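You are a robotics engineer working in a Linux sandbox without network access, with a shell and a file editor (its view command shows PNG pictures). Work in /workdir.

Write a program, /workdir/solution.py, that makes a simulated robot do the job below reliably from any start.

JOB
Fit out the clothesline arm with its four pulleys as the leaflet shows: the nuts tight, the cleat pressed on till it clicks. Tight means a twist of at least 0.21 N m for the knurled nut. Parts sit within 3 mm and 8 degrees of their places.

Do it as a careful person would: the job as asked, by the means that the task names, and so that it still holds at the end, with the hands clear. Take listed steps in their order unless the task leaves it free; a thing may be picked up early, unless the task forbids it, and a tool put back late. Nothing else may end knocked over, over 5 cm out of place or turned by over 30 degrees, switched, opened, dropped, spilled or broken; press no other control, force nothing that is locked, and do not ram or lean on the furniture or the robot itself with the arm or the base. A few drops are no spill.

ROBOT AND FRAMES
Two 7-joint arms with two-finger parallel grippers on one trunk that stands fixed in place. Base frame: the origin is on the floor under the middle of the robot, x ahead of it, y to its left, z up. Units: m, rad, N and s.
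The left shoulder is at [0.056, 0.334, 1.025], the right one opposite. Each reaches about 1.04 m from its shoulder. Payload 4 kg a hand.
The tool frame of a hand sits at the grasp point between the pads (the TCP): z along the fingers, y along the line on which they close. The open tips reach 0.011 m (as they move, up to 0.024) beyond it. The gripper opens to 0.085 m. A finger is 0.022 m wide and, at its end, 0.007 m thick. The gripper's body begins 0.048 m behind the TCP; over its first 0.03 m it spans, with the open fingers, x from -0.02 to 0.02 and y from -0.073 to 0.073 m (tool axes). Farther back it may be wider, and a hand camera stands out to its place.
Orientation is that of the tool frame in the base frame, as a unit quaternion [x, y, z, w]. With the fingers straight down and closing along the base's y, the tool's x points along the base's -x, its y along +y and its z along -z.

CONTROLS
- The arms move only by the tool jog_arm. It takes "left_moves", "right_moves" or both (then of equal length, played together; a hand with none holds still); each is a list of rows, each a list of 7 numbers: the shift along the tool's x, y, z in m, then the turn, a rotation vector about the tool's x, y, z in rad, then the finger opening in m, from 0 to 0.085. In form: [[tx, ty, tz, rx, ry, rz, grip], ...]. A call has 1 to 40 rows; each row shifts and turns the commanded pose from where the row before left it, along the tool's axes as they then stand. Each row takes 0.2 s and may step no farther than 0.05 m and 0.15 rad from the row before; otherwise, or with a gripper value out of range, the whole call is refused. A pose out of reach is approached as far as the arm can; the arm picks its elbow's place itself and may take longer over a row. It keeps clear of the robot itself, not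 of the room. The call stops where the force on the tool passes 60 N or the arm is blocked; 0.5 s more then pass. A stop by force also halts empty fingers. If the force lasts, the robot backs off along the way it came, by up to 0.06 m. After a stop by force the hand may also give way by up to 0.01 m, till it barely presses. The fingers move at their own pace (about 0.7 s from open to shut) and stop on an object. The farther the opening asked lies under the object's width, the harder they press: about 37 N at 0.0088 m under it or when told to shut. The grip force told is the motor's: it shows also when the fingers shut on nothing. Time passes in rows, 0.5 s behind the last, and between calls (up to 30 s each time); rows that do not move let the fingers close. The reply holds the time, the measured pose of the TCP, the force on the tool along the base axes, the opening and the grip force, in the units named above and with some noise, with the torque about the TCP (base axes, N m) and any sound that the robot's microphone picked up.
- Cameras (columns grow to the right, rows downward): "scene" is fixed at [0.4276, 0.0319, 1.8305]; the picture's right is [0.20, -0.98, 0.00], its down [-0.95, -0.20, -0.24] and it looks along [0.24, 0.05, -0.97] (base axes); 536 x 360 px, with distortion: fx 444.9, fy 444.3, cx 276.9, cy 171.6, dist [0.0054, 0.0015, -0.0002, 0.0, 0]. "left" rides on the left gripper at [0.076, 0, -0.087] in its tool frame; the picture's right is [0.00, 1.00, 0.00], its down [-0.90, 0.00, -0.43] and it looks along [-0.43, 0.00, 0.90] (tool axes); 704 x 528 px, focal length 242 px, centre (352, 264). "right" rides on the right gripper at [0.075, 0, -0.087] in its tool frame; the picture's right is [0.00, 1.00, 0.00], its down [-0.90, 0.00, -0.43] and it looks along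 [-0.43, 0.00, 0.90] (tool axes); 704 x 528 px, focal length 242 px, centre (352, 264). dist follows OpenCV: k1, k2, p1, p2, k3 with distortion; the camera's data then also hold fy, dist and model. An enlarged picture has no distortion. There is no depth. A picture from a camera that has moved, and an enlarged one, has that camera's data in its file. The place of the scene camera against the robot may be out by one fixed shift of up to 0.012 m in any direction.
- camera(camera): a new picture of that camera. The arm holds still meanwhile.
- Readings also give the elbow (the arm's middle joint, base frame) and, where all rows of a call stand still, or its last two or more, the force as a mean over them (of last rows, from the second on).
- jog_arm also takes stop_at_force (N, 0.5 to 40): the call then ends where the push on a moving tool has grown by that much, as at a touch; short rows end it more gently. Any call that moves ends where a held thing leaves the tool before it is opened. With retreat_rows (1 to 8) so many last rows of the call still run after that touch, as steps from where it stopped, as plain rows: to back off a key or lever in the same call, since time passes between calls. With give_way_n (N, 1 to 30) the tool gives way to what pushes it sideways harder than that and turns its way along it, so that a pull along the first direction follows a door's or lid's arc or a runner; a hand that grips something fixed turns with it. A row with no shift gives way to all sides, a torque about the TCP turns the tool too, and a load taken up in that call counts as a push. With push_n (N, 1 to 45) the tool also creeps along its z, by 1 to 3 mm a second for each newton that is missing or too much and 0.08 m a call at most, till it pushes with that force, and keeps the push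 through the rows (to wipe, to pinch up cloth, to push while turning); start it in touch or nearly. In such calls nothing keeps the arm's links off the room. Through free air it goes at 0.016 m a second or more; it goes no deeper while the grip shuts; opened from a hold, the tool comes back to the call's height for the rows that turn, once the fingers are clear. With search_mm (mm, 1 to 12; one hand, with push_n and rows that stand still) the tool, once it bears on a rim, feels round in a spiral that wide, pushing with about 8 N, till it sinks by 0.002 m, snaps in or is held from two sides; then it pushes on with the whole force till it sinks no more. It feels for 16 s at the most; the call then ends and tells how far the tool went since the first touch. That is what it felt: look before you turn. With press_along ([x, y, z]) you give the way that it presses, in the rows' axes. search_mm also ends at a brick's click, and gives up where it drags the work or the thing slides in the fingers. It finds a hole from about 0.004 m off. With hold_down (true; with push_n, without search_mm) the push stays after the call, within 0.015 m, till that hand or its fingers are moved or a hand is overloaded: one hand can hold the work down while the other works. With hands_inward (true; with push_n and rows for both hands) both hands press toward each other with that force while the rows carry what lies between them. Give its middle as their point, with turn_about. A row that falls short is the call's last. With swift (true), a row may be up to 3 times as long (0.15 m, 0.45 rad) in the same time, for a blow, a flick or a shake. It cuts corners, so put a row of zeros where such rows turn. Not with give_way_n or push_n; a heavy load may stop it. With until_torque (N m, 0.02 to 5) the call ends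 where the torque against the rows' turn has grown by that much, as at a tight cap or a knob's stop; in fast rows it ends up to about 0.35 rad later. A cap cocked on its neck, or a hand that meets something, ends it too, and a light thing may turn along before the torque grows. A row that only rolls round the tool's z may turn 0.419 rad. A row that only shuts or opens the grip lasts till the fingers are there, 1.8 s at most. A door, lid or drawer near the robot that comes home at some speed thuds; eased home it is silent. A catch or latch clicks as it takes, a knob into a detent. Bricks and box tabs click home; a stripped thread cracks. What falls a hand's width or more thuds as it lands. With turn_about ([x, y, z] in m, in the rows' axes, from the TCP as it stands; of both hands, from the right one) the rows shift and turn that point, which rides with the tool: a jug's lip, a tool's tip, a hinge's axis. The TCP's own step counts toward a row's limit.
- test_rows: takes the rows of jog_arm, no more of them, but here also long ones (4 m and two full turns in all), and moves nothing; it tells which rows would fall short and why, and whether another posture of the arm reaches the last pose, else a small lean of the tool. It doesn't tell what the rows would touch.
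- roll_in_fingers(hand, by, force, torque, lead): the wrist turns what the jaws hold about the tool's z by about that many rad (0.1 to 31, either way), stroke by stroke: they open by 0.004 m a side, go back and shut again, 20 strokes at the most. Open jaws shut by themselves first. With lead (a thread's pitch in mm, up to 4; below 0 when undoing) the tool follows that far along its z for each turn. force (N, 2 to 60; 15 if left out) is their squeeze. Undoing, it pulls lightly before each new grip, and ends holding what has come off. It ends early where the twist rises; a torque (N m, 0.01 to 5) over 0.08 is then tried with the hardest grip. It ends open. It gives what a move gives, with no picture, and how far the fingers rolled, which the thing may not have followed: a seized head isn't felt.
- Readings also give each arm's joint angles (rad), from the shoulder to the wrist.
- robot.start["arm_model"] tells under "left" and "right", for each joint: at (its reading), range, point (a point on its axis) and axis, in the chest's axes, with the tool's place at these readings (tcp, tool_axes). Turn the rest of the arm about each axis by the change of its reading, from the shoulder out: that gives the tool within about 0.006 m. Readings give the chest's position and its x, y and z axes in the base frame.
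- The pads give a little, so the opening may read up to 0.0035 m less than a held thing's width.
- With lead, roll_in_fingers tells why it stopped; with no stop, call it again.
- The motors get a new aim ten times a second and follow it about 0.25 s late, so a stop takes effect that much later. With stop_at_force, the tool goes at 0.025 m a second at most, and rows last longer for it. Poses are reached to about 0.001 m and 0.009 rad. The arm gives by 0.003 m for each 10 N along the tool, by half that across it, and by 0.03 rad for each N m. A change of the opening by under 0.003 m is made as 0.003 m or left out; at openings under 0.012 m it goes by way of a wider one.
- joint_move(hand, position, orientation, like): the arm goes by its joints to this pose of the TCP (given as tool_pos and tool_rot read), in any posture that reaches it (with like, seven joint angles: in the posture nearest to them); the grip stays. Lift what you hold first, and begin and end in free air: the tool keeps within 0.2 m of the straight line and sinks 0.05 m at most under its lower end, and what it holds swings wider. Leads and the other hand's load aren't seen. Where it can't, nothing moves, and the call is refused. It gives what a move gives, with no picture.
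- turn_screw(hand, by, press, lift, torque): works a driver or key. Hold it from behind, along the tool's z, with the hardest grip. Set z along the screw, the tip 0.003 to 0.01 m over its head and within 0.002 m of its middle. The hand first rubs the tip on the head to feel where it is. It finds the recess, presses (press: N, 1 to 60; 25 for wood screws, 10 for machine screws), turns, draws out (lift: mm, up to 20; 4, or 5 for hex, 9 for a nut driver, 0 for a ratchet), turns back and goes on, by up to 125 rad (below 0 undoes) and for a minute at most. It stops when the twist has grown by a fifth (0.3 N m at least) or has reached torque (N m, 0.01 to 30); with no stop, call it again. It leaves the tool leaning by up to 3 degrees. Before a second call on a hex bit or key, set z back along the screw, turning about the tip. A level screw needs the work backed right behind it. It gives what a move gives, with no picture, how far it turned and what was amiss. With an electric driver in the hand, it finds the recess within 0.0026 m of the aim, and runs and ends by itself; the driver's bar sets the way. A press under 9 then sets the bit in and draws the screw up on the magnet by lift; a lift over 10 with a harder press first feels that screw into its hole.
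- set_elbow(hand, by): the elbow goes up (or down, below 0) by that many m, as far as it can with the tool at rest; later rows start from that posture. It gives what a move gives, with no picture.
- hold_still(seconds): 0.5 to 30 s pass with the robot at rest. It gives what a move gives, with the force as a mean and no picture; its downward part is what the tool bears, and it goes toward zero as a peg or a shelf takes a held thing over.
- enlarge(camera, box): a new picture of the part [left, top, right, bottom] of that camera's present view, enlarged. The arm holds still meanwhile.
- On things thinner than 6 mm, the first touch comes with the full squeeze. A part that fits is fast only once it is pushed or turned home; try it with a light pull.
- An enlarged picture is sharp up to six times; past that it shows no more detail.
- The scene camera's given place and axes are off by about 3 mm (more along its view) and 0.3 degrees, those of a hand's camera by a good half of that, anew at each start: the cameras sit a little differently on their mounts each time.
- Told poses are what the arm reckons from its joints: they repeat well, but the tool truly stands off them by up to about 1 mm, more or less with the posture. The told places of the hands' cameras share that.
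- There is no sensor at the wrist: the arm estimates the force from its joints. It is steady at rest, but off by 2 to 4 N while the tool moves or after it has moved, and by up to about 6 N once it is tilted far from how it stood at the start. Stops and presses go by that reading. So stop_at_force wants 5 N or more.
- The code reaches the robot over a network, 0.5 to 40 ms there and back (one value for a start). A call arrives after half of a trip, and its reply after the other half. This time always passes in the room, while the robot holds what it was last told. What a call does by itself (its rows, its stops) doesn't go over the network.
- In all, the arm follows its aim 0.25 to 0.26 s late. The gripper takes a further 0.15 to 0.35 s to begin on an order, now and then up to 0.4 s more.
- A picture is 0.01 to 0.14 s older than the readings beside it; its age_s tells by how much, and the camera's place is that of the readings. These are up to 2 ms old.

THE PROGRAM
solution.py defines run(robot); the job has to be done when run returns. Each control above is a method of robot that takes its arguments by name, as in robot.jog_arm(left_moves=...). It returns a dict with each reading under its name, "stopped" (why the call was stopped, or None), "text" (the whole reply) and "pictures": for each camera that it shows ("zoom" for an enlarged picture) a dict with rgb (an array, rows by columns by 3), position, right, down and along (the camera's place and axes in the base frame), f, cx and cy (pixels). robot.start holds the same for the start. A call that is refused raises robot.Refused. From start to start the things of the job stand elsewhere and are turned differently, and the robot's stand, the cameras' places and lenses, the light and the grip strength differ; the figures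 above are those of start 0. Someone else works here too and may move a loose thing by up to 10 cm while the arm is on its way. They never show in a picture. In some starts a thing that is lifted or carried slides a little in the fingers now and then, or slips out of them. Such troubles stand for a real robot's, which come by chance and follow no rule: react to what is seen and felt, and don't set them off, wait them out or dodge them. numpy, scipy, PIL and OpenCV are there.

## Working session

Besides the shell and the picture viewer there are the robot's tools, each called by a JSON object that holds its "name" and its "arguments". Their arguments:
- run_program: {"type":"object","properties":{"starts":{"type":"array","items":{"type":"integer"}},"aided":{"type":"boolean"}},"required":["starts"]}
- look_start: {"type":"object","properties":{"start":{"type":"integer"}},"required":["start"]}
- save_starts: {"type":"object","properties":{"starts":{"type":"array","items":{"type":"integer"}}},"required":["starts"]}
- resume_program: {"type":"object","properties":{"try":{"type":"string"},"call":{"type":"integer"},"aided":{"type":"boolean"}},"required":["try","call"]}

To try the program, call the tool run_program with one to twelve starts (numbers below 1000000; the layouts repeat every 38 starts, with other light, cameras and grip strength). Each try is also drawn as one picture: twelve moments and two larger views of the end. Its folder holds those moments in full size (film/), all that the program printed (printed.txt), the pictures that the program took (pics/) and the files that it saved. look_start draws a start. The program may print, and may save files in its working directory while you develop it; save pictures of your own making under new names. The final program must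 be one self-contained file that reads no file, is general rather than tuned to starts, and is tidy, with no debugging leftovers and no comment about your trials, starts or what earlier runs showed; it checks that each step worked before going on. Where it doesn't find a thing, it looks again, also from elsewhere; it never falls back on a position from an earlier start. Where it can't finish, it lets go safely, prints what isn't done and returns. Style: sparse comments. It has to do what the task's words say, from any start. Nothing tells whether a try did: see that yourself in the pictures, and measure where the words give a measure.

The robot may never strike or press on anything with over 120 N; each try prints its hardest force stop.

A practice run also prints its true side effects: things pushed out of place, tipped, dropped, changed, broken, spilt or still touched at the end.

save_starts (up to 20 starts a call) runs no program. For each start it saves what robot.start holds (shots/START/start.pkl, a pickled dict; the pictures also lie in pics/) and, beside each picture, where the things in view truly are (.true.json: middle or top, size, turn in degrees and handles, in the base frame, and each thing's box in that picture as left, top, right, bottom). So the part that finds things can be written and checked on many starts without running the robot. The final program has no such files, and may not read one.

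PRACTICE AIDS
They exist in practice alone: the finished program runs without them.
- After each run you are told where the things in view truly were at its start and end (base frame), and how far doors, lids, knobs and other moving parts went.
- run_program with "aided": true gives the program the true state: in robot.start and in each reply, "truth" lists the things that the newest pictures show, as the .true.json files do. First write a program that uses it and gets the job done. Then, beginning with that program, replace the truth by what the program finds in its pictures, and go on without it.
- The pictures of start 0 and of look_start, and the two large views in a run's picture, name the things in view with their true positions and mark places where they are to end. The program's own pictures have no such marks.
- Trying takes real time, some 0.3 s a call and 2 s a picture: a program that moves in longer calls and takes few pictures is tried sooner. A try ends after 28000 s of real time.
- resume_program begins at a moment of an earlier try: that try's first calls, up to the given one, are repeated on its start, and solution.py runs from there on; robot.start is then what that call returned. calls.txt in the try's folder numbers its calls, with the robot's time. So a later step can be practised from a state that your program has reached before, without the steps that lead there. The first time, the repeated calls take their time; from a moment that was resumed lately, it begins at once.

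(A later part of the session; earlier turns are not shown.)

```bash
cd /workdir/dev; ls; wc -l p1_vision.py p2_hand.py p3_job.py; cat p1_vision.py
```

```text
base0.py
base1.py
e1.py
e2.py
e3.py
e4.py
ed.py
geo.py
hooks.py
mk.sh
p1.bak
p1_vision.py
p2.bak
p2_hand.py
p3.bak
p3_job.py
show.py
sol.py
st.py
state.py
t1.py
t10.py
t11.py
t12.py
t13.py
t2.py
t3.py
t4.py
t5.py
t6.py
t7.py
t8.py
t9.py
v0.py
x1.py
x2.py
x3.py
x4.py
x5.py
x6.py
x7.py
x8.py
x9.py
xlib.py
  346 p1_vision.py
  316 p2_hand.py
  524 p3_job.py
 1186 total
"""Fits out the clothesline arm: bushes, pulleys, guards, knurled nuts, then the cleat.

The clothesline arm is called the rail here, to tell it from the robot's arms. A thing's
pose is that of the middle of its top face; the jaws close along its y axis.
"""
import re
from contextlib import suppress
from dataclasses import dataclass, replace

import cv2
import numpy as np
from scipy.optimize import least_squares
from scipy.spatial.transform import Rotation

MM = 1e-3
UP = np.array([0.0, 0.0, 1.0])
TABLE = 0.740
TRAY_FLOOR = 0.744


def wrap(angle, period=2 * np.pi):
    return (angle + period / 2) % period - period / 2


def turn(vector):
    return Rotation.from_rotvec(vector).as_matrix()


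def norm(vector):
    return float(np.linalg.norm(vector))


def flat(vector):
    return np.array([vector[0], vector[1], 0.0])


def at_height(point, z):
    return np.array([point[0], point[1], z])


# ---------------------------------------------------------------- shapes

def ring(radius, z=0.0, count=48):
    """Edge samples as rows of point and tangent, with the face to their left; sizes in mm."""
    a = np.arange(count) * 2 * np.pi / count
    points = np.c_[radius * np.cos(a), radius * np.sin(a), np.full(count, z)]
    return np.c_[points * MM, -np.sin(a), np.cos(a), np.zeros(count)]


def hole(radius):
    return ring(radius) * (1, 1, 1, -1, -1, 1)


def line(start, end, z=0.0, spacing=1.5):
    start, end = np.array([*start, z], float), np.array([*end, z], float)
    count = max(4, int(norm(end - start) / spacing))
    share = (np.arange(count) + 1.0) / (count + 1)
    tangent = (end - start) / norm(end - start)
    return np.c_[(start + np.outer(share, end - start)) * MM, np.tile(tangent, (count, 1))]


def outline(quarter, z=0.0, spacing=1.5):
    """A polygon that is symmetric about both axes, from its corners in the first quadrant."""
    half = list(quarter) + [(-x, y) for x, y in reversed(quarter)]
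    corners = half + [(-x, -y) for x, y in half]
    return np.vstack([line(a, b, z, spacing) for a, b in zip(corners, corners[1:] + corners[:1])])


@dataclass(frozen=True, eq=False)
class Kind:
    name: str
    edges: np.ndarray
    height: float
    half: tuple            # half of the footprint along x and y
    period: float = 0.0    # turn after which it looks the same; 0 for round things
    colour: str = ""
    face: float = 0.0      # a radius on which the top face shows its colour
    width: float = 0.0     # between the jaws
    margin: float = 0.0    # of the open jaws, on each side
    tips: float = 0.0      # lowest point of the fingers above the foot
    seat: float = 0.0      # top face above the table once it is mounted


BUSH = Kind("bush", np.vstack([hole(4.35), ring(6.2), ring(11, -17)]), 19 * MM,
            (11 * MM, 11 * MM), 0, "brass", 5.3 * MM, 14 * MM, 8 * MM, 4 * MM, 37 * MM)
PULLEY = Kind("pulley", np.vstack([hole(8.35), ring(26, count=96)]), 15 * MM,
              (27 * MM, 27 * MM), 0, "green", 17 * MM, 54 * MM, 5 * MM, 1.5 * MM, 35 * MM)
GUARD = Kind("guard", np.vstack([hole(4.6), outline([(12, 32.5)])]), 29 * MM,
             (12 * MM, 32.5 * MM), np.pi, "grey", 8 * MM, 65 * MM, 4 * MM, 13 * MM, 39.5 * MM)
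NUT = Kind("nut", np.vstack([hole(4.35), ring(13.1)]), 16 * MM,
           (14 * MM, 14 * MM), 0, "grey", 9 * MM, 28 * MM, 6 * MM, 4 * MM, 55.5 * MM)
CLEAT = Kind("cleat", outline([(36, 4), (10, 8)]), 23.5 * MM,
             (36 * MM, 8 * MM), np.pi, "red", 4 * MM, 19 * MM, 6 * MM, 9 * MM, 41.5 * MM)
PARTS = (BUSH, PULLEY, GUARD, NUT, CLEAT)

STUD = Kind("stud", np.vstack([ring(3), ring(4, -1)]), 47 * MM, (4 * MM, 4 * MM),
            width=8 * MM, margin=10 * MM, tips=21 * MM)
PEG = Kind("peg", np.vstack([outline([(3, 5)], 0, 0.5), outline([(4, 6)], -2, 0.5)]), 30 * MM,
           (4 * MM, 6 * MM), np.pi)
TRAY = Kind("tray", outline([(120, 110)], 0, 4), 12 * MM, (120 * MM, 110 * MM), np.pi)

# The rail's origin is the foot of the stud next to the wall plate; x points to its free end.
PLACES = np.array([0, 80, 160, 240, 295]) * MM
TUBE = Kind("tube", outline([(182, 28.5)], 0, 2), 18 * MM, (182 * MM, 29 * MM), np.pi)
TUBE_MIDDLE = 130 * MM


@dataclass(eq=False)
class Thing:
    kind: Kind
    pos: np.ndarray
    rot: np.ndarray
    score: float = 0.0

    @property
    def yaw(self):
        return float(np.arctan2(self.rot[1, 0], self.rot[0, 0]))

    @property
    def foot(self):
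        return self.pos - self.kind.height * self.rot[:, 2]

    def point(self, x=0.0, y=0.0, z=0.0):
        return self.pos + self.rot @ (x, y, z)

    def distance(self, points):
        """From the block or cylinder that the thing fills down to the table; below 0 within."""
        local = (points - self.pos) @ self.rot
        if self.kind.period:
            out = np.abs(local[..., :2]) - self.kind.half
            side = np.linalg.norm(np.maximum(out, 0), axis=-1) + np.minimum(out.max(axis=-1), 0)
        else:
            side = np.linalg.norm(local[..., :2], axis=-1) - self.kind.half[0]
        return np.maximum(side, local[..., 2])


def upright(kind, pos, yaw=0.0, score=0.0):
    return Thing(kind, np.array(pos, float), turn(yaw * UP), score)


def block(top, half, yaw):
    return upright(Kind("block", None, top[2] - TABLE, half, np.pi), top, yaw)


# ---------------------------------------------------------------- vision

WIDE = (2.0, 1.4, 1.0, 0.6, 0.35)     # how far from the model edges are sought, in mm, round by round


class View:
    """A picture with the pose of the camera; the columns of rot are right, down and along."""

    def __init__(self, picture, pos, rot):
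        self.rgb = picture["rgb"]
        self.image = cv2.GaussianBlur(np.sqrt(self.rgb.astype(np.float32) / 255 + 0.01), (0, 0), 0.9)
        self.pos, self.rot = pos, rot
        self.f, self.centre = picture["f"], np.array([picture["cx"], picture["cy"]])
        self.size = np.array(self.rgb.shape[1::-1])

    def project(self, points):
        local = (points - self.pos) @ self.rot
        return self.centre + self.f * local[..., :2] / np.maximum(local[..., 2:], 1e-3)

    def inside(self, pixels, border=3):
        return np.all((pixels > border) & (pixels < self.size - 1 - border), axis=-1)

    def sample(self, pixels):
        pixels = np.clip(pixels, -5, 5000).astype(np.float32)
        return cv2.remap(self.image, pixels[..., 0], pixels[..., 1], cv2.INTER_LINEAR,
                         borderMode=cv2.BORDER_REPLICATE)

    def colour(self, points):
        return np.median(self.sample(self.project(points)[None])[0] ** 2, axis=0)

    def slopes(self, corner, shape, cell, z):
        """Edges on the level z as complex numbers of twice their direction, cell by cell."""
        x, y = (corner[i] + cell * np.arange(shape[i]) for i in (0, 1))
        pixels = self.project(np.stack(np.broadcast_arrays(x[:, None], y[None], z), -1))
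        plan = self.sample(pixels)
        slope = (cv2.Sobel(plan, cv2.CV_32F, 0, 1) + 1j * cv2.Sobel(plan, cv2.CV_32F, 1, 0)) / 8
        seen = self.inside(pixels)
        return (slope ** 2).sum(2) * seen, seen


def match(view, kind, centre, span, cell, yaws=(0.0,), count=1):
    """The best upright poses within span of centre, by how well the picture's edges agree."""
    pad = int(np.linalg.norm(kind.edges[:, :2], axis=1).max() / cell) + 2
    cells = (np.broadcast_to(span, 2) / cell).astype(int)
    shape = [cv2.getOptimalDFTSize(int(n)) for n in 2 * (cells + pad) + 1]
    corner = centre[:2] - (cells + pad) * cell
    levels = np.unique(kind.edges[:, 2])
    spectra = []
    for z in levels:
        field = view.slopes(corner, shape, cell, centre[2] + z)[0]
        strength = np.sqrt(np.abs(field))
        field = field / (strength * (strength + 0.02) + 1e-9)
        spectra.append(np.fft.fft2(field.astype(np.complex64)))
    best = np.full(2 * cells + 1, -1.0)
    best_yaw = np.zeros(best.shape)
    for yaw in yaws:
        total = 0
        for z, spectrum in zip(levels, spectra):
            edges = kind.edges[kind.edges[:, 2] == z]
            points = (edges[:, 0] + 1j * edges[:, 1]) * np.exp(1j * yaw) / cell
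            pattern = np.zeros(shape, np.complex64)
            np.add.at(pattern, (np.rint(points.real).astype(int), np.rint(points.imag).astype(int)),
                      -((edges[:, 3] + 1j * edges[:, 4]) * np.exp(1j * yaw)) ** 2)
            total = total + spectrum * np.conj(np.fft.fft2(pattern))
        score = np.fft.ifft2(total).real[pad:, pad:][:best.shape[0], :best.shape[1]] / len(kind.edges)
        best_yaw[score > best] = yaw
        best = np.maximum(best, score)
    found, apart = [], max(2, int(min(kind.half) / cell))
    for _ in range(count):
        i, j = np.unravel_index(best.argmax(), best.shape)
        pos = [*(corner + cell * (np.array([i, j]) + pad)), centre[2]]
        found.append(upright(kind, pos, best_yaw[i, j], float(best[i, j])))
        best[max(0, i - apart):i + apart + 1, max(0, j - apart):j + apart + 1] = -1
    return found


def right_colour(view, thing):
    kind = thing.kind
    face = view.colour(thing.pos + ring(kind.face / MM)[:, :3] @ thing.rot.T)
    bore = view.colour(thing.pos + ring(2.5)[:, :3] @ thing.rot.T)
    red, green, blue = face
    return {"brass": red > 1.5 * blue and green > 1.25 * blue and red > 0.9 * green,
            "green": green > 1.25 * red and green > 1.1 * blue,
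            "red": red > 1.2 * green and red > 1.2 * blue and green < 1.4 * blue,
            "grey": face.max() < 1.4 * face.min() and bore.sum() < 0.85 * face.sum()}[kind.colour]


def trace(view, points, tangents, reach):
    """For each model point the first edge met on leaving the face: pixel, normal and strength."""
    pixels = view.project(points)
    along = view.project(points + 0.1 * MM * tangents) - pixels
    along /= np.linalg.norm(along, axis=1, keepdims=True)
    across = np.c_[-along[:, 1], along[:, 0]]
    width = max(2, int(reach * view.f / norm(points.mean(0) - view.pos)))
    steps = np.arange(-width - 2, width + 3)
    scan = pixels[:, None] + steps[None, :, None] * across[:, None]
    profile = sum(view.sample(scan + k * along[:, None]) for k in (-2, 0, 2)) / 3
    slope = np.linalg.norm(profile[:, 2:] - profile[:, :-2], axis=2)
    middle = slope[:, 1:-1]
    peaks = middle * ((middle >= slope[:, :-2]) & (middle >= slope[:, 2:]))
    belief = peaks ** 3 / (peaks ** 3 + 0.018 ** 3) * np.exp(-0.3 * (steps[2:-2] / width) ** 2)
    index = np.argmax(belief / (1 - 0.9 * belief) * np.cumprod(1 - 0.9 * belief, axis=1), axis=1)
    rows = np.arange(len(points))
    a, b, c = (slope[rows, index + k] for k in range(3))
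    offset = steps[index + 2] + np.clip(0.5 * (a - c) / np.minimum(a - 2 * b + c, -1e-6), -1, 1)
    return pixels + offset[:, None] * across, across, peaks[rows, index]


def in_sight(view, thing, hand):
    """Which edge samples neither the thing itself nor the fingers hide."""
    points = thing.pos + thing.kind.edges[:, :3] @ thing.rot.T
    rays = points[:, None] + np.linspace(0.004, 0.5, 60)[None, :, None] * (view.pos - points)[:, None]
    seen = view.inside(view.project(points), 6)
    if thing.kind in (BUSH, STUD, PEG):
        local = (rays - thing.pos) @ thing.rot
        core = {BUSH: 7.3, STUD: 3.0, PEG: 3.0}[thing.kind] * MM
        seen &= ~np.any((np.hypot(local[..., 0], local[..., 1]) < core) & (local[..., 2] < -0.3 * MM), axis=1)
    if hand is not None:
        seen &= ~np.any(hand.covers(rays), axis=1)
    return seen


def refine(view, thing, shift, tilt=(0, 0), hand=None, size=0.007, reaches=(1.0, 0.6, 0.35)):
    """Fits the thing's edges to the picture.

    shift (mm) and tilt (rad) tell how far the pose may be off along and about the thing's
    axes, size how far its apparent size may be. The result's score is the share of its edges
    that the picture bears out.
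    """
    loose = np.array([*np.multiply(shift, MM), *tilt, 0.03 if thing.kind.period else 0, size])
    free = loose > 0

    def posed(values, points):
        change = np.zeros(7)
        change[free] = values * loose[free]
        pose = Thing(thing.kind, thing.pos + thing.rot @ change[:3], thing.rot @ turn(change[3:6]))
        return pose, pose.pos + (1 + change[6]) * points @ pose.rot.T

    values, fit = np.zeros(free.sum()), thing
    to_mm = norm(thing.pos - view.pos) / view.f / MM
    for reach in reaches:
        edges = thing.kind.edges[in_sight(view, fit, hand)]
        if len(edges) < 0.3 * len(thing.kind.edges):
            return replace(fit, score=0.0)
        pixels, across, strength = trace(view, posed(values, edges[:, :3])[1], edges[:, 3:] @ fit.rot.T, reach * MM)
        weight = np.minimum(strength / 0.04, 1.0) * 40 / np.sqrt(len(edges))

        def gaps(values):
            return to_mm * np.sum((view.project(posed(values, edges[:, :3])[1]) - pixels) * across, axis=1)

        for _ in range(3):
            trust = weight / np.sqrt(1 + (gaps(values) / (0.3 * reach)) ** 2)
            values = least_squares(lambda v: np.r_[trust * gaps(v), v], values, method="lm").x
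        fit = posed(values, edges[:, :3])[0]
    close = np.abs(gaps(values)) < max(0.2, 0.8 * to_mm)
    fit.score = float(np.mean(close & (strength > 0.018)))
    return fit


def locate(view, thing, span, hand=None, swing=0.2):
    """The upright thing's exact pose, if it lies within span of where it is thought to be."""
    kind = thing.kind
    yaws = thing.yaw + (np.arange(-swing, swing + 0.01, 0.05) if kind.period else np.zeros(1))
    small = max(kind.half) < 10 * MM
    rough = match(view, kind, thing.pos, span, (0.25 if small else 0.5) * MM, yaws)[0]
    if small:
        return refine(view, rough, (1, 1, 0), hand=hand, size=0.03, reaches=(0.5, 0.35))
    return refine(view, rough, (2, 2, 0.5), hand=hand)


def all_yaws(kind, step):
    return np.arange(0, kind.period, step) if kind.period else (0.0,)


def scan_parts(view, centre, span):
    """The upright parts in a picture from high up."""
    found = []
    for kind in PARTS:
        top = at_height(centre, TRAY_FLOOR + kind.height)
        found += [thing for thing in match(view, kind, top, span, MM, all_yaws(kind, np.radians(4)), count=12)
                  if thing.score > 0.5 and right_colour(view, thing)]
    parts = []
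    for thing in sorted(found, key=lambda thing: -thing.score):
        if all(other.distance(thing.foot) > 0.5 * min(thing.kind.half) for other in parts):
            parts.append(thing)
    return parts


def scan_rail(view, centre, span, before=None):
    """The likeliest poses of the rail, each turned as it was before or else as its studs show."""
    posts = np.array([(x + dx * MM, dy * MM, z * MM) for x in PLACES[:4] for z in range(4, 31, 2)
                      for dx, dy in ((0, 0), (3, 0), (-3, 0), (0, 3), (0, -3))]).reshape(-1, 5, 3)

    def merit(rail):
        if before is not None:
            return np.cos(rail.yaw - before.yaw)
        return view.sample(view.project(rail.pos + posts @ rail.rot.T)).std(axis=1).mean()

    top = at_height(centre, TABLE + TUBE.height)
    tubes = match(view, TUBE, top, span, 2 * MM, all_yaws(TUBE, np.radians(1)), count=2)
    return [max((upright(TUBE, tube.point(-side * TUBE_MIDDLE), tube.yaw + (side < 0) * np.pi, tube.score)
                 for side in (1, -1)), key=merit) for tube in tubes if tube.score > 0.35]
```

```bash
cd /workdir/dev; cat p2_hand.py
```

```text
# ---------------------------------------------------------------- hands

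SHOULDER = np.array([0.056, 0.334, 1.025])
WRIST = 0.3095            # behind the TCP
REACH = 0.708             # from shoulder to wrist, with some bend left in the elbow
STRETCH = 0.722
OPEN = 0.085
LENS = np.array([0.0755, 0.0, -0.087])
LENS_AXES = np.array([[0, -0.9026, -0.4304], [1, 0, 0], [0, -0.4304, 0.9026]])
DOWN = np.diag([1.0, -1.0, -1.0])
CLEAR = TABLE + 0.068     # nothing on the table near the work is as high as this
HOVER = CLEAR + 0.025     # for the TCP of an empty hand
GIVE = 0.8 * MM           # upward, of the outstretched arm, for each newton
DRIFT = 0.34 * MM         # outward, likewise


class Trouble(Exception):
    """A step that did not work out and is worth another try."""


class Unfinished(Exception):
    """The job cannot go on."""


@dataclass(eq=False)
class Pose:
    pos: np.ndarray
    rot: np.ndarray

    def shifted(self, by):
        return Pose(self.pos + by, self.rot)

    def at(self, z):
        return Pose(at_height(self.pos, z), self.rot)

    @property
    def angles(self):
        return Rotation.from_matrix(self.rot @ DOWN).as_euler("ZXY")

    @property
    def heading(self):
        """Level direction from the fingers to the camera's side."""
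        azimuth = self.angles[0]
        return np.array([np.cos(azimuth), np.sin(azimuth), 0.0])


def tool_axes(azimuth, lean=0.0):
    """Fingers down, the camera toward azimuth; lean swings the fingertips that way."""
    return turn(azimuth * UP) @ turn([0, -lean, 0]) @ DOWN


def fingertip(width):
    """How far the tips reach beyond the TCP at this opening."""
    return np.sqrt(0.0575 ** 2 - (width / 2 - 0.0055) ** 2) - 0.033


def gripper_points(width):
    """Points on the fingers, body and camera, in the tool frame."""
    tip, points = fingertip(width), []
    for back, thick in ((0, 7), (8, 13), (20, 13), (38, 13), (44, 30)):
        points += [(x * MM, side * (width / 2 + share * thick * MM), tip - back * MM)
                   for x in (-11, -5, 0, 5, 11) for side in (-1, 1) for share in (0, 1)]
    points += [(x, y, -0.048) for x in (-0.02, 0.02) for y in np.linspace(-0.073, 0.073, 9)]
    points += [LENS + (x, y, 0.015) for x in (-0.02, 0.025) for y in (-0.025, 0, 0.025)]
    return np.array(points)


class Hand:
    def __init__(self, robot, side):
        self.robot, self.side = robot, side
        self.sign = 1 if side == "left" else -1
        self.shoulder = SHOULDER * (1, self.sign, 1)
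        self.lens, self.lens_axes = LENS, LENS_AXES
        self.optics = robot.start["pictures"][side]
        self.grip = OPEN
        self.held = None      # the pose in the tool frame of what the hand carries
        self.parallax = np.zeros(3)
        self.clicks = 0
        self.read(robot.start)
        self.aim = self.pose

    def read(self, reply):
        self.pose = Pose(np.array(reply[f"{self.side}_tool_pos"]),
                         Rotation.from_quat(reply[f"{self.side}_tool_rot"]).as_matrix())
        self.width = reply[f"{self.side}_grip_width"]
        self.force = reply[f"{self.side}_ft_force"][2]
        self.clicks += bool(re.search("heard:.*(click|snap)", reply["text"]))
        self.roll = -self.sign * reply[f"{self.side}_joint angles"][6]
        return reply

    def bearing(self, point):
        return float(np.arctan2(point[1] - self.shoulder[1], point[0] - self.shoulder[0]))

    def span(self, pose):
        return norm(pose.pos - WRIST * pose.rot[:, 2] - self.shoulder)

    def within_reach(self, pose):
        arm = pose.pos - WRIST * pose.rot[:, 2] - self.shoulder
        level = np.sqrt(STRETCH ** 2 - arm[2] ** 2)
        return pose.shifted(-flat(arm) * max(0.0, 1 - level / norm(flat(arm))))

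    def rows(self, poses, step):
        rows, last, angles = [], self.aim, self.aim.angles
        angles[0] = self.roll + wrap(angles[0] - self.roll)
        pos = last.pos
        for goal in poses:
            aim = goal.angles
            if abs(wrap(aim[0] - angles[0])) < 0.2:
                aim[0] = angles[0] + wrap(aim[0] - angles[0])
            else:
                aim[0] = self.bearing(goal.pos) + wrap(aim[0] - self.bearing(goal.pos))
            count = max(1, int(np.ceil(max(norm(goal.pos - pos) / step, norm(aim - angles) / 0.125))))
            for share in np.arange(1, count + 1) / count:
                axes = Rotation.from_euler("ZXY", angles + share * (aim - angles)).as_matrix() @ DOWN
                pose = self.within_reach(Pose(pos + share * (goal.pos - pos), axes))
                shift = pose.pos - last.pos
                pose.pos = last.pos + shift * min(1.0, 0.049 / max(norm(shift), 1e-9))
                rows.append([*(last.rot.T @ (pose.pos - last.pos)),
                             *Rotation.from_matrix(last.rot.T @ pose.rot).as_rotvec(), self.grip])
                last = pose
            pos, angles = goal.pos, aim
        return rows

    def jog(self, rows, **options):
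        """Rows start from the commanded pose; aim follows it, averaging out the arm's scatter."""
        rows = np.array(rows, float)
        reply = self.read(self.robot.jog_arm(**{f"{self.side}_moves": rows.tolist()}, **options))
        for row in rows:
            self.aim = Pose(self.aim.pos + self.aim.rot @ row[:3], self.aim.rot @ turn(row[3:6]))
        shift = self.pose.pos - self.aim.pos
        twist = Rotation.from_matrix(self.aim.rot.T @ self.pose.rot).as_rotvec()
        if reply["stopped"]:
            share = 1.0
        elif "stop_at_force" in options and norm(shift) > 1.2 * MM:
            share = 0.0
        else:
            share = 1.0 if norm(shift) > 3 * MM or norm(twist) > 0.025 else 0.35
        self.aim = Pose(self.aim.pos + share * shift, self.aim.rot @ turn(share * twist))
        return reply

    def move(self, *poses, step=0.04, **options):
        rows = self.rows(poses, step)
        for first in range(0, len(rows), 40):
            reply = self.jog(rows[first:first + 40], **options)
            if reply["stopped"]:
                break
        return reply

    def travel(self, goal, floor, step=0.04):
        """Goes to goal, with the TCP no lower than floor wherever it moves sideways."""
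        path = [goal]
        if goal.pos[2] < floor:
            path.insert(0, goal.at(floor))
        if self.pose.pos[2] < floor - 3 * MM:
            path[:0] = [self.aim.at(floor)] * 2
        stopped = self.move(*path, step=step)["stopped"]
        if stopped or norm(self.pose.pos - self.within_reach(goal).pos) > 5 * MM:
            raise Trouble(f"the {self.side} hand did not get there: {stopped or 'out of reach'}")

    def lower(self, goal, force):
        """Goes down toward goal till it touches something; returns how far above goal it ends."""
        self.move(goal.shifted(-(MM + GIVE * force) * UP), step=2.5 * MM, stop_at_force=force)
        return self.ease_off(goal)

    def thrust(self, force):
        """How far past a contact to aim for this force straight down, with no drag sideways."""
        outward = flat(self.pose.pos - self.shoulder)
        return -force * (GIVE * UP + DRIFT * outward / norm(outward))

    def press(self, goal, force):
        self.move(goal.shifted(self.thrust(force) - MM * UP), step=2.5 * MM, stop_at_force=force)
        return self.ease_off(goal)

    def bear_down(self, goal, force):
        """Like press, from a touch on, for more force than the arm stops at."""
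        self.move(self.aim.shifted(self.thrust(0.6 * force)), step=4 * MM, stop_at_force=40)
        for _ in range(16):
            if self.force > force or self.move(self.aim.shifted(self.thrust(4)), stop_at_force=40)["stopped"]:
                break
        return self.ease_off(goal)

    def ease_off(self, goal):
        if self.pose.pos[2] > self.aim.pos[2] + 1.2 * MM:
            self.move(Pose(self.pose.pos, self.aim.rot))
        return self.pose.pos[2] - goal.pos[2]

    def rise(self, z):
        if self.pose.pos[2] < z - 3 * MM:
            self.move(self.aim.at(z), step=0.02)

    def set_grip(self, width):
        self.grip = float(np.clip(width, 0, OPEN))
        return self.jog([[0, 0, 0, 0, 0, 0, self.grip]])

    def turn_rows(self, angle, grip):
        count = int(np.ceil(abs(angle) / 0.41))
        return [[0, 0, 0, 0, 0, angle / count, grip]] * count

    def roll_in_fingers(self, **options):
        reply = self.read(self.robot.roll_in_fingers(hand=self.side, **options))
        self.aim, self.grip = self.pose, min(self.width, OPEN)
        return reply

    def camera(self):
        return self.pose.pos + self.pose.rot @ self.lens, self.pose.rot @ self.lens_axes

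    def look(self, point, radius):
        """An enlarged picture of what lies within radius of the point."""
        pos, rot = self.camera()
        local = (point - pos) @ rot
        size = np.array(self.optics["rgb"].shape[1::-1])
        middle = self.optics["f"] * local[:2] / local[2] + (self.optics["cx"], self.optics["cy"])
        half = np.clip(radius * self.optics["f"] / local[2] / size[1], 1 / 12, 1 / 2) * size
        middle = np.clip(middle, half, size - half)
        box = [int(round(v)) for v in (*(middle - half), *(middle + half))]
        return View(self.robot.enlarge(camera=self.side, box=box)["pictures"]["zoom"], pos, rot)

    def covers(self, points):
        x, y, z = np.moveaxis((points - self.pose.pos) @ self.pose.rot, -1, 0)
        out = np.abs(y) - self.width / 2
        return (np.abs(x) < 12 * MM) & (out > -0.5 * MM) & (out < 25 * MM) & (z < fingertip(self.width) + MM)

    def carried(self, thing):
        """The thing's pose in the tool frame."""
        return replace(thing, pos=(thing.pos - self.pose.pos) @ self.pose.rot, rot=self.pose.rot.T @ thing.rot)

    @property
    def load(self):
        """The pose in the base frame of what the hand carries."""
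        held = self.held
        return replace(held, pos=self.pose.pos + self.pose.rot @ held.pos, rot=self.pose.rot @ held.rot)

    @property
    def loaded(self):
        return self.held is not None and self.width > 0.5 * min(self.held.kind.half)

    def look_at_load(self):
        load = self.load
        view = self.look(load.pos, max(load.kind.half) + 8 * MM)
        view.pos = view.pos - self.pose.rot @ self.parallax
        return view

    def note_hold(self, thing):
        """Learns how the thing sits between the jaws, while it still stands where it was seen.

        A small offset is put down to the slanting view, not to the thing.
        """
        self.held, self.parallax = self.carried(thing), np.zeros(3)
        self.held.pos[1] = 0.0
        load, view, heading = self.load, self.look_at_load(), self.pose.heading
        tries = [refine(view, replace(load, pos=load.pos + off * MM * heading), (1, 1, 0), hand=self)
                 for off in np.arange(-6, 6.1, 1.5)]
        found = max(tries, key=lambda fit: fit.score - 0.03 * norm(fit.pos - load.pos) / MM)
        if found.score < 0.55:
            found = replace(load, score=found.score)
        if norm(found.pos - load.pos) < 2.4 * MM:
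            self.parallax, found.pos = (found.pos - load.pos) @ self.pose.rot, load.pos
        self.held = self.carried(found)

    def check_hold(self):
        """Looks whether the load has sunk or swung in the fingers, and takes that in."""
        load = self.load
        if not self.loaded:
            raise Trouble(f"the {load.kind.name} has slipped out of the fingers")
        view = self.look_at_load()
        unmoved = refine(view, load, (0.1, 0.1, 0.2), hand=self).score
        if unmoved > 0.55 * load.score:
            return
        swing = 0.08 * np.abs(self.pose.rot[:, 1] @ load.rot[:, :2])
        tries = [refine(view, replace(load, pos=load.pos - drop * MM * UP), (0.3, 0.3, 4), swing, self, reaches=WIDE)
                 for drop in np.arange(0, 11, 2.5)]
        found = max(tries, key=lambda fit: fit.score - 0.5 * norm(fit.rot[:, 2] - load.rot[:, 2]))
        if found.score > max(0.6, unmoved + 0.2):
            self.held = self.carried(found)
        elif unmoved < 0.35 * load.score:
            raise Trouble(f"the {load.kind.name} has slid in the fingers")

    def park(self):
        rest = Pose(np.array([0.38, 0.50 * self.sign, 0.98]), tool_axes(0.0))
        if norm(rest.pos - self.pose.pos) > 0.01:
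            self.travel(rest, HOVER + 0.02)


def calibrate(hand, target):
    """Finds how the camera sits on the hand from views of one round part."""
    kind, bearing = target.kind, hand.bearing(target.pos)
    shots = []
    for azimuth, lean, back, rise in ((-1.5, 0, 0, 0), (-0.7, 0, 0.07, 0), (-0.5, 0.4, 0.02, 0), (0, 0, 0.02, 0.06),
                                      (0.5, 0.4, 0.02, 0), (0.7, 0, 0.07, 0), (1.5, 0, 0, 0)):
        pose = Pose(at_height(target.pos, HOVER + rise), tool_axes(bearing + azimuth, lean))
        hand.travel(pose.shifted(-back * pose.heading), HOVER)
        view = hand.look(target.pos, kind.half[0] + 12 * MM)
        rough = match(view, kind, target.pos, 13 * MM, 0.5 * MM)[0]
        fit = refine(view, rough, (10, 10, 15), hand=hand, size=0, reaches=WIDE)
        if fit.score > 0.6:
            shots.append((hand.pose, (fit.pos - view.pos) @ view.rot))
        elif not shots:
            return False

    def errors(values):
        lens, axes = LENS + values[:3] * MM, LENS_AXES @ turn(values[3:6] * MM)
        rows = [values[:3] / 5, values[3:6] / 6, [values[8] / 0.7, values[9] / 8]]
        for pose, seen in shots:
            ray = pose.rot @ axes @ seen
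            gap = (pose.pos + pose.rot @ lens + ray * (1 + values[9] * MM) - target.pos) / MM - values[6:9]
            ray /= norm(ray)
            rows.append((gap - 0.7 * (gap @ ray) * ray) / 0.15)
        return np.concatenate(rows)

    result = least_squares(errors, np.zeros(10), loss="soft_l1")
    if len(shots) < 6 or np.percentile(np.abs(result.fun), 90) > 4:
        return False
    hand.lens, hand.lens_axes = LENS + result.x[:3] * MM, LENS_AXES @ turn(result.x[3:6] * MM)
    return True
```

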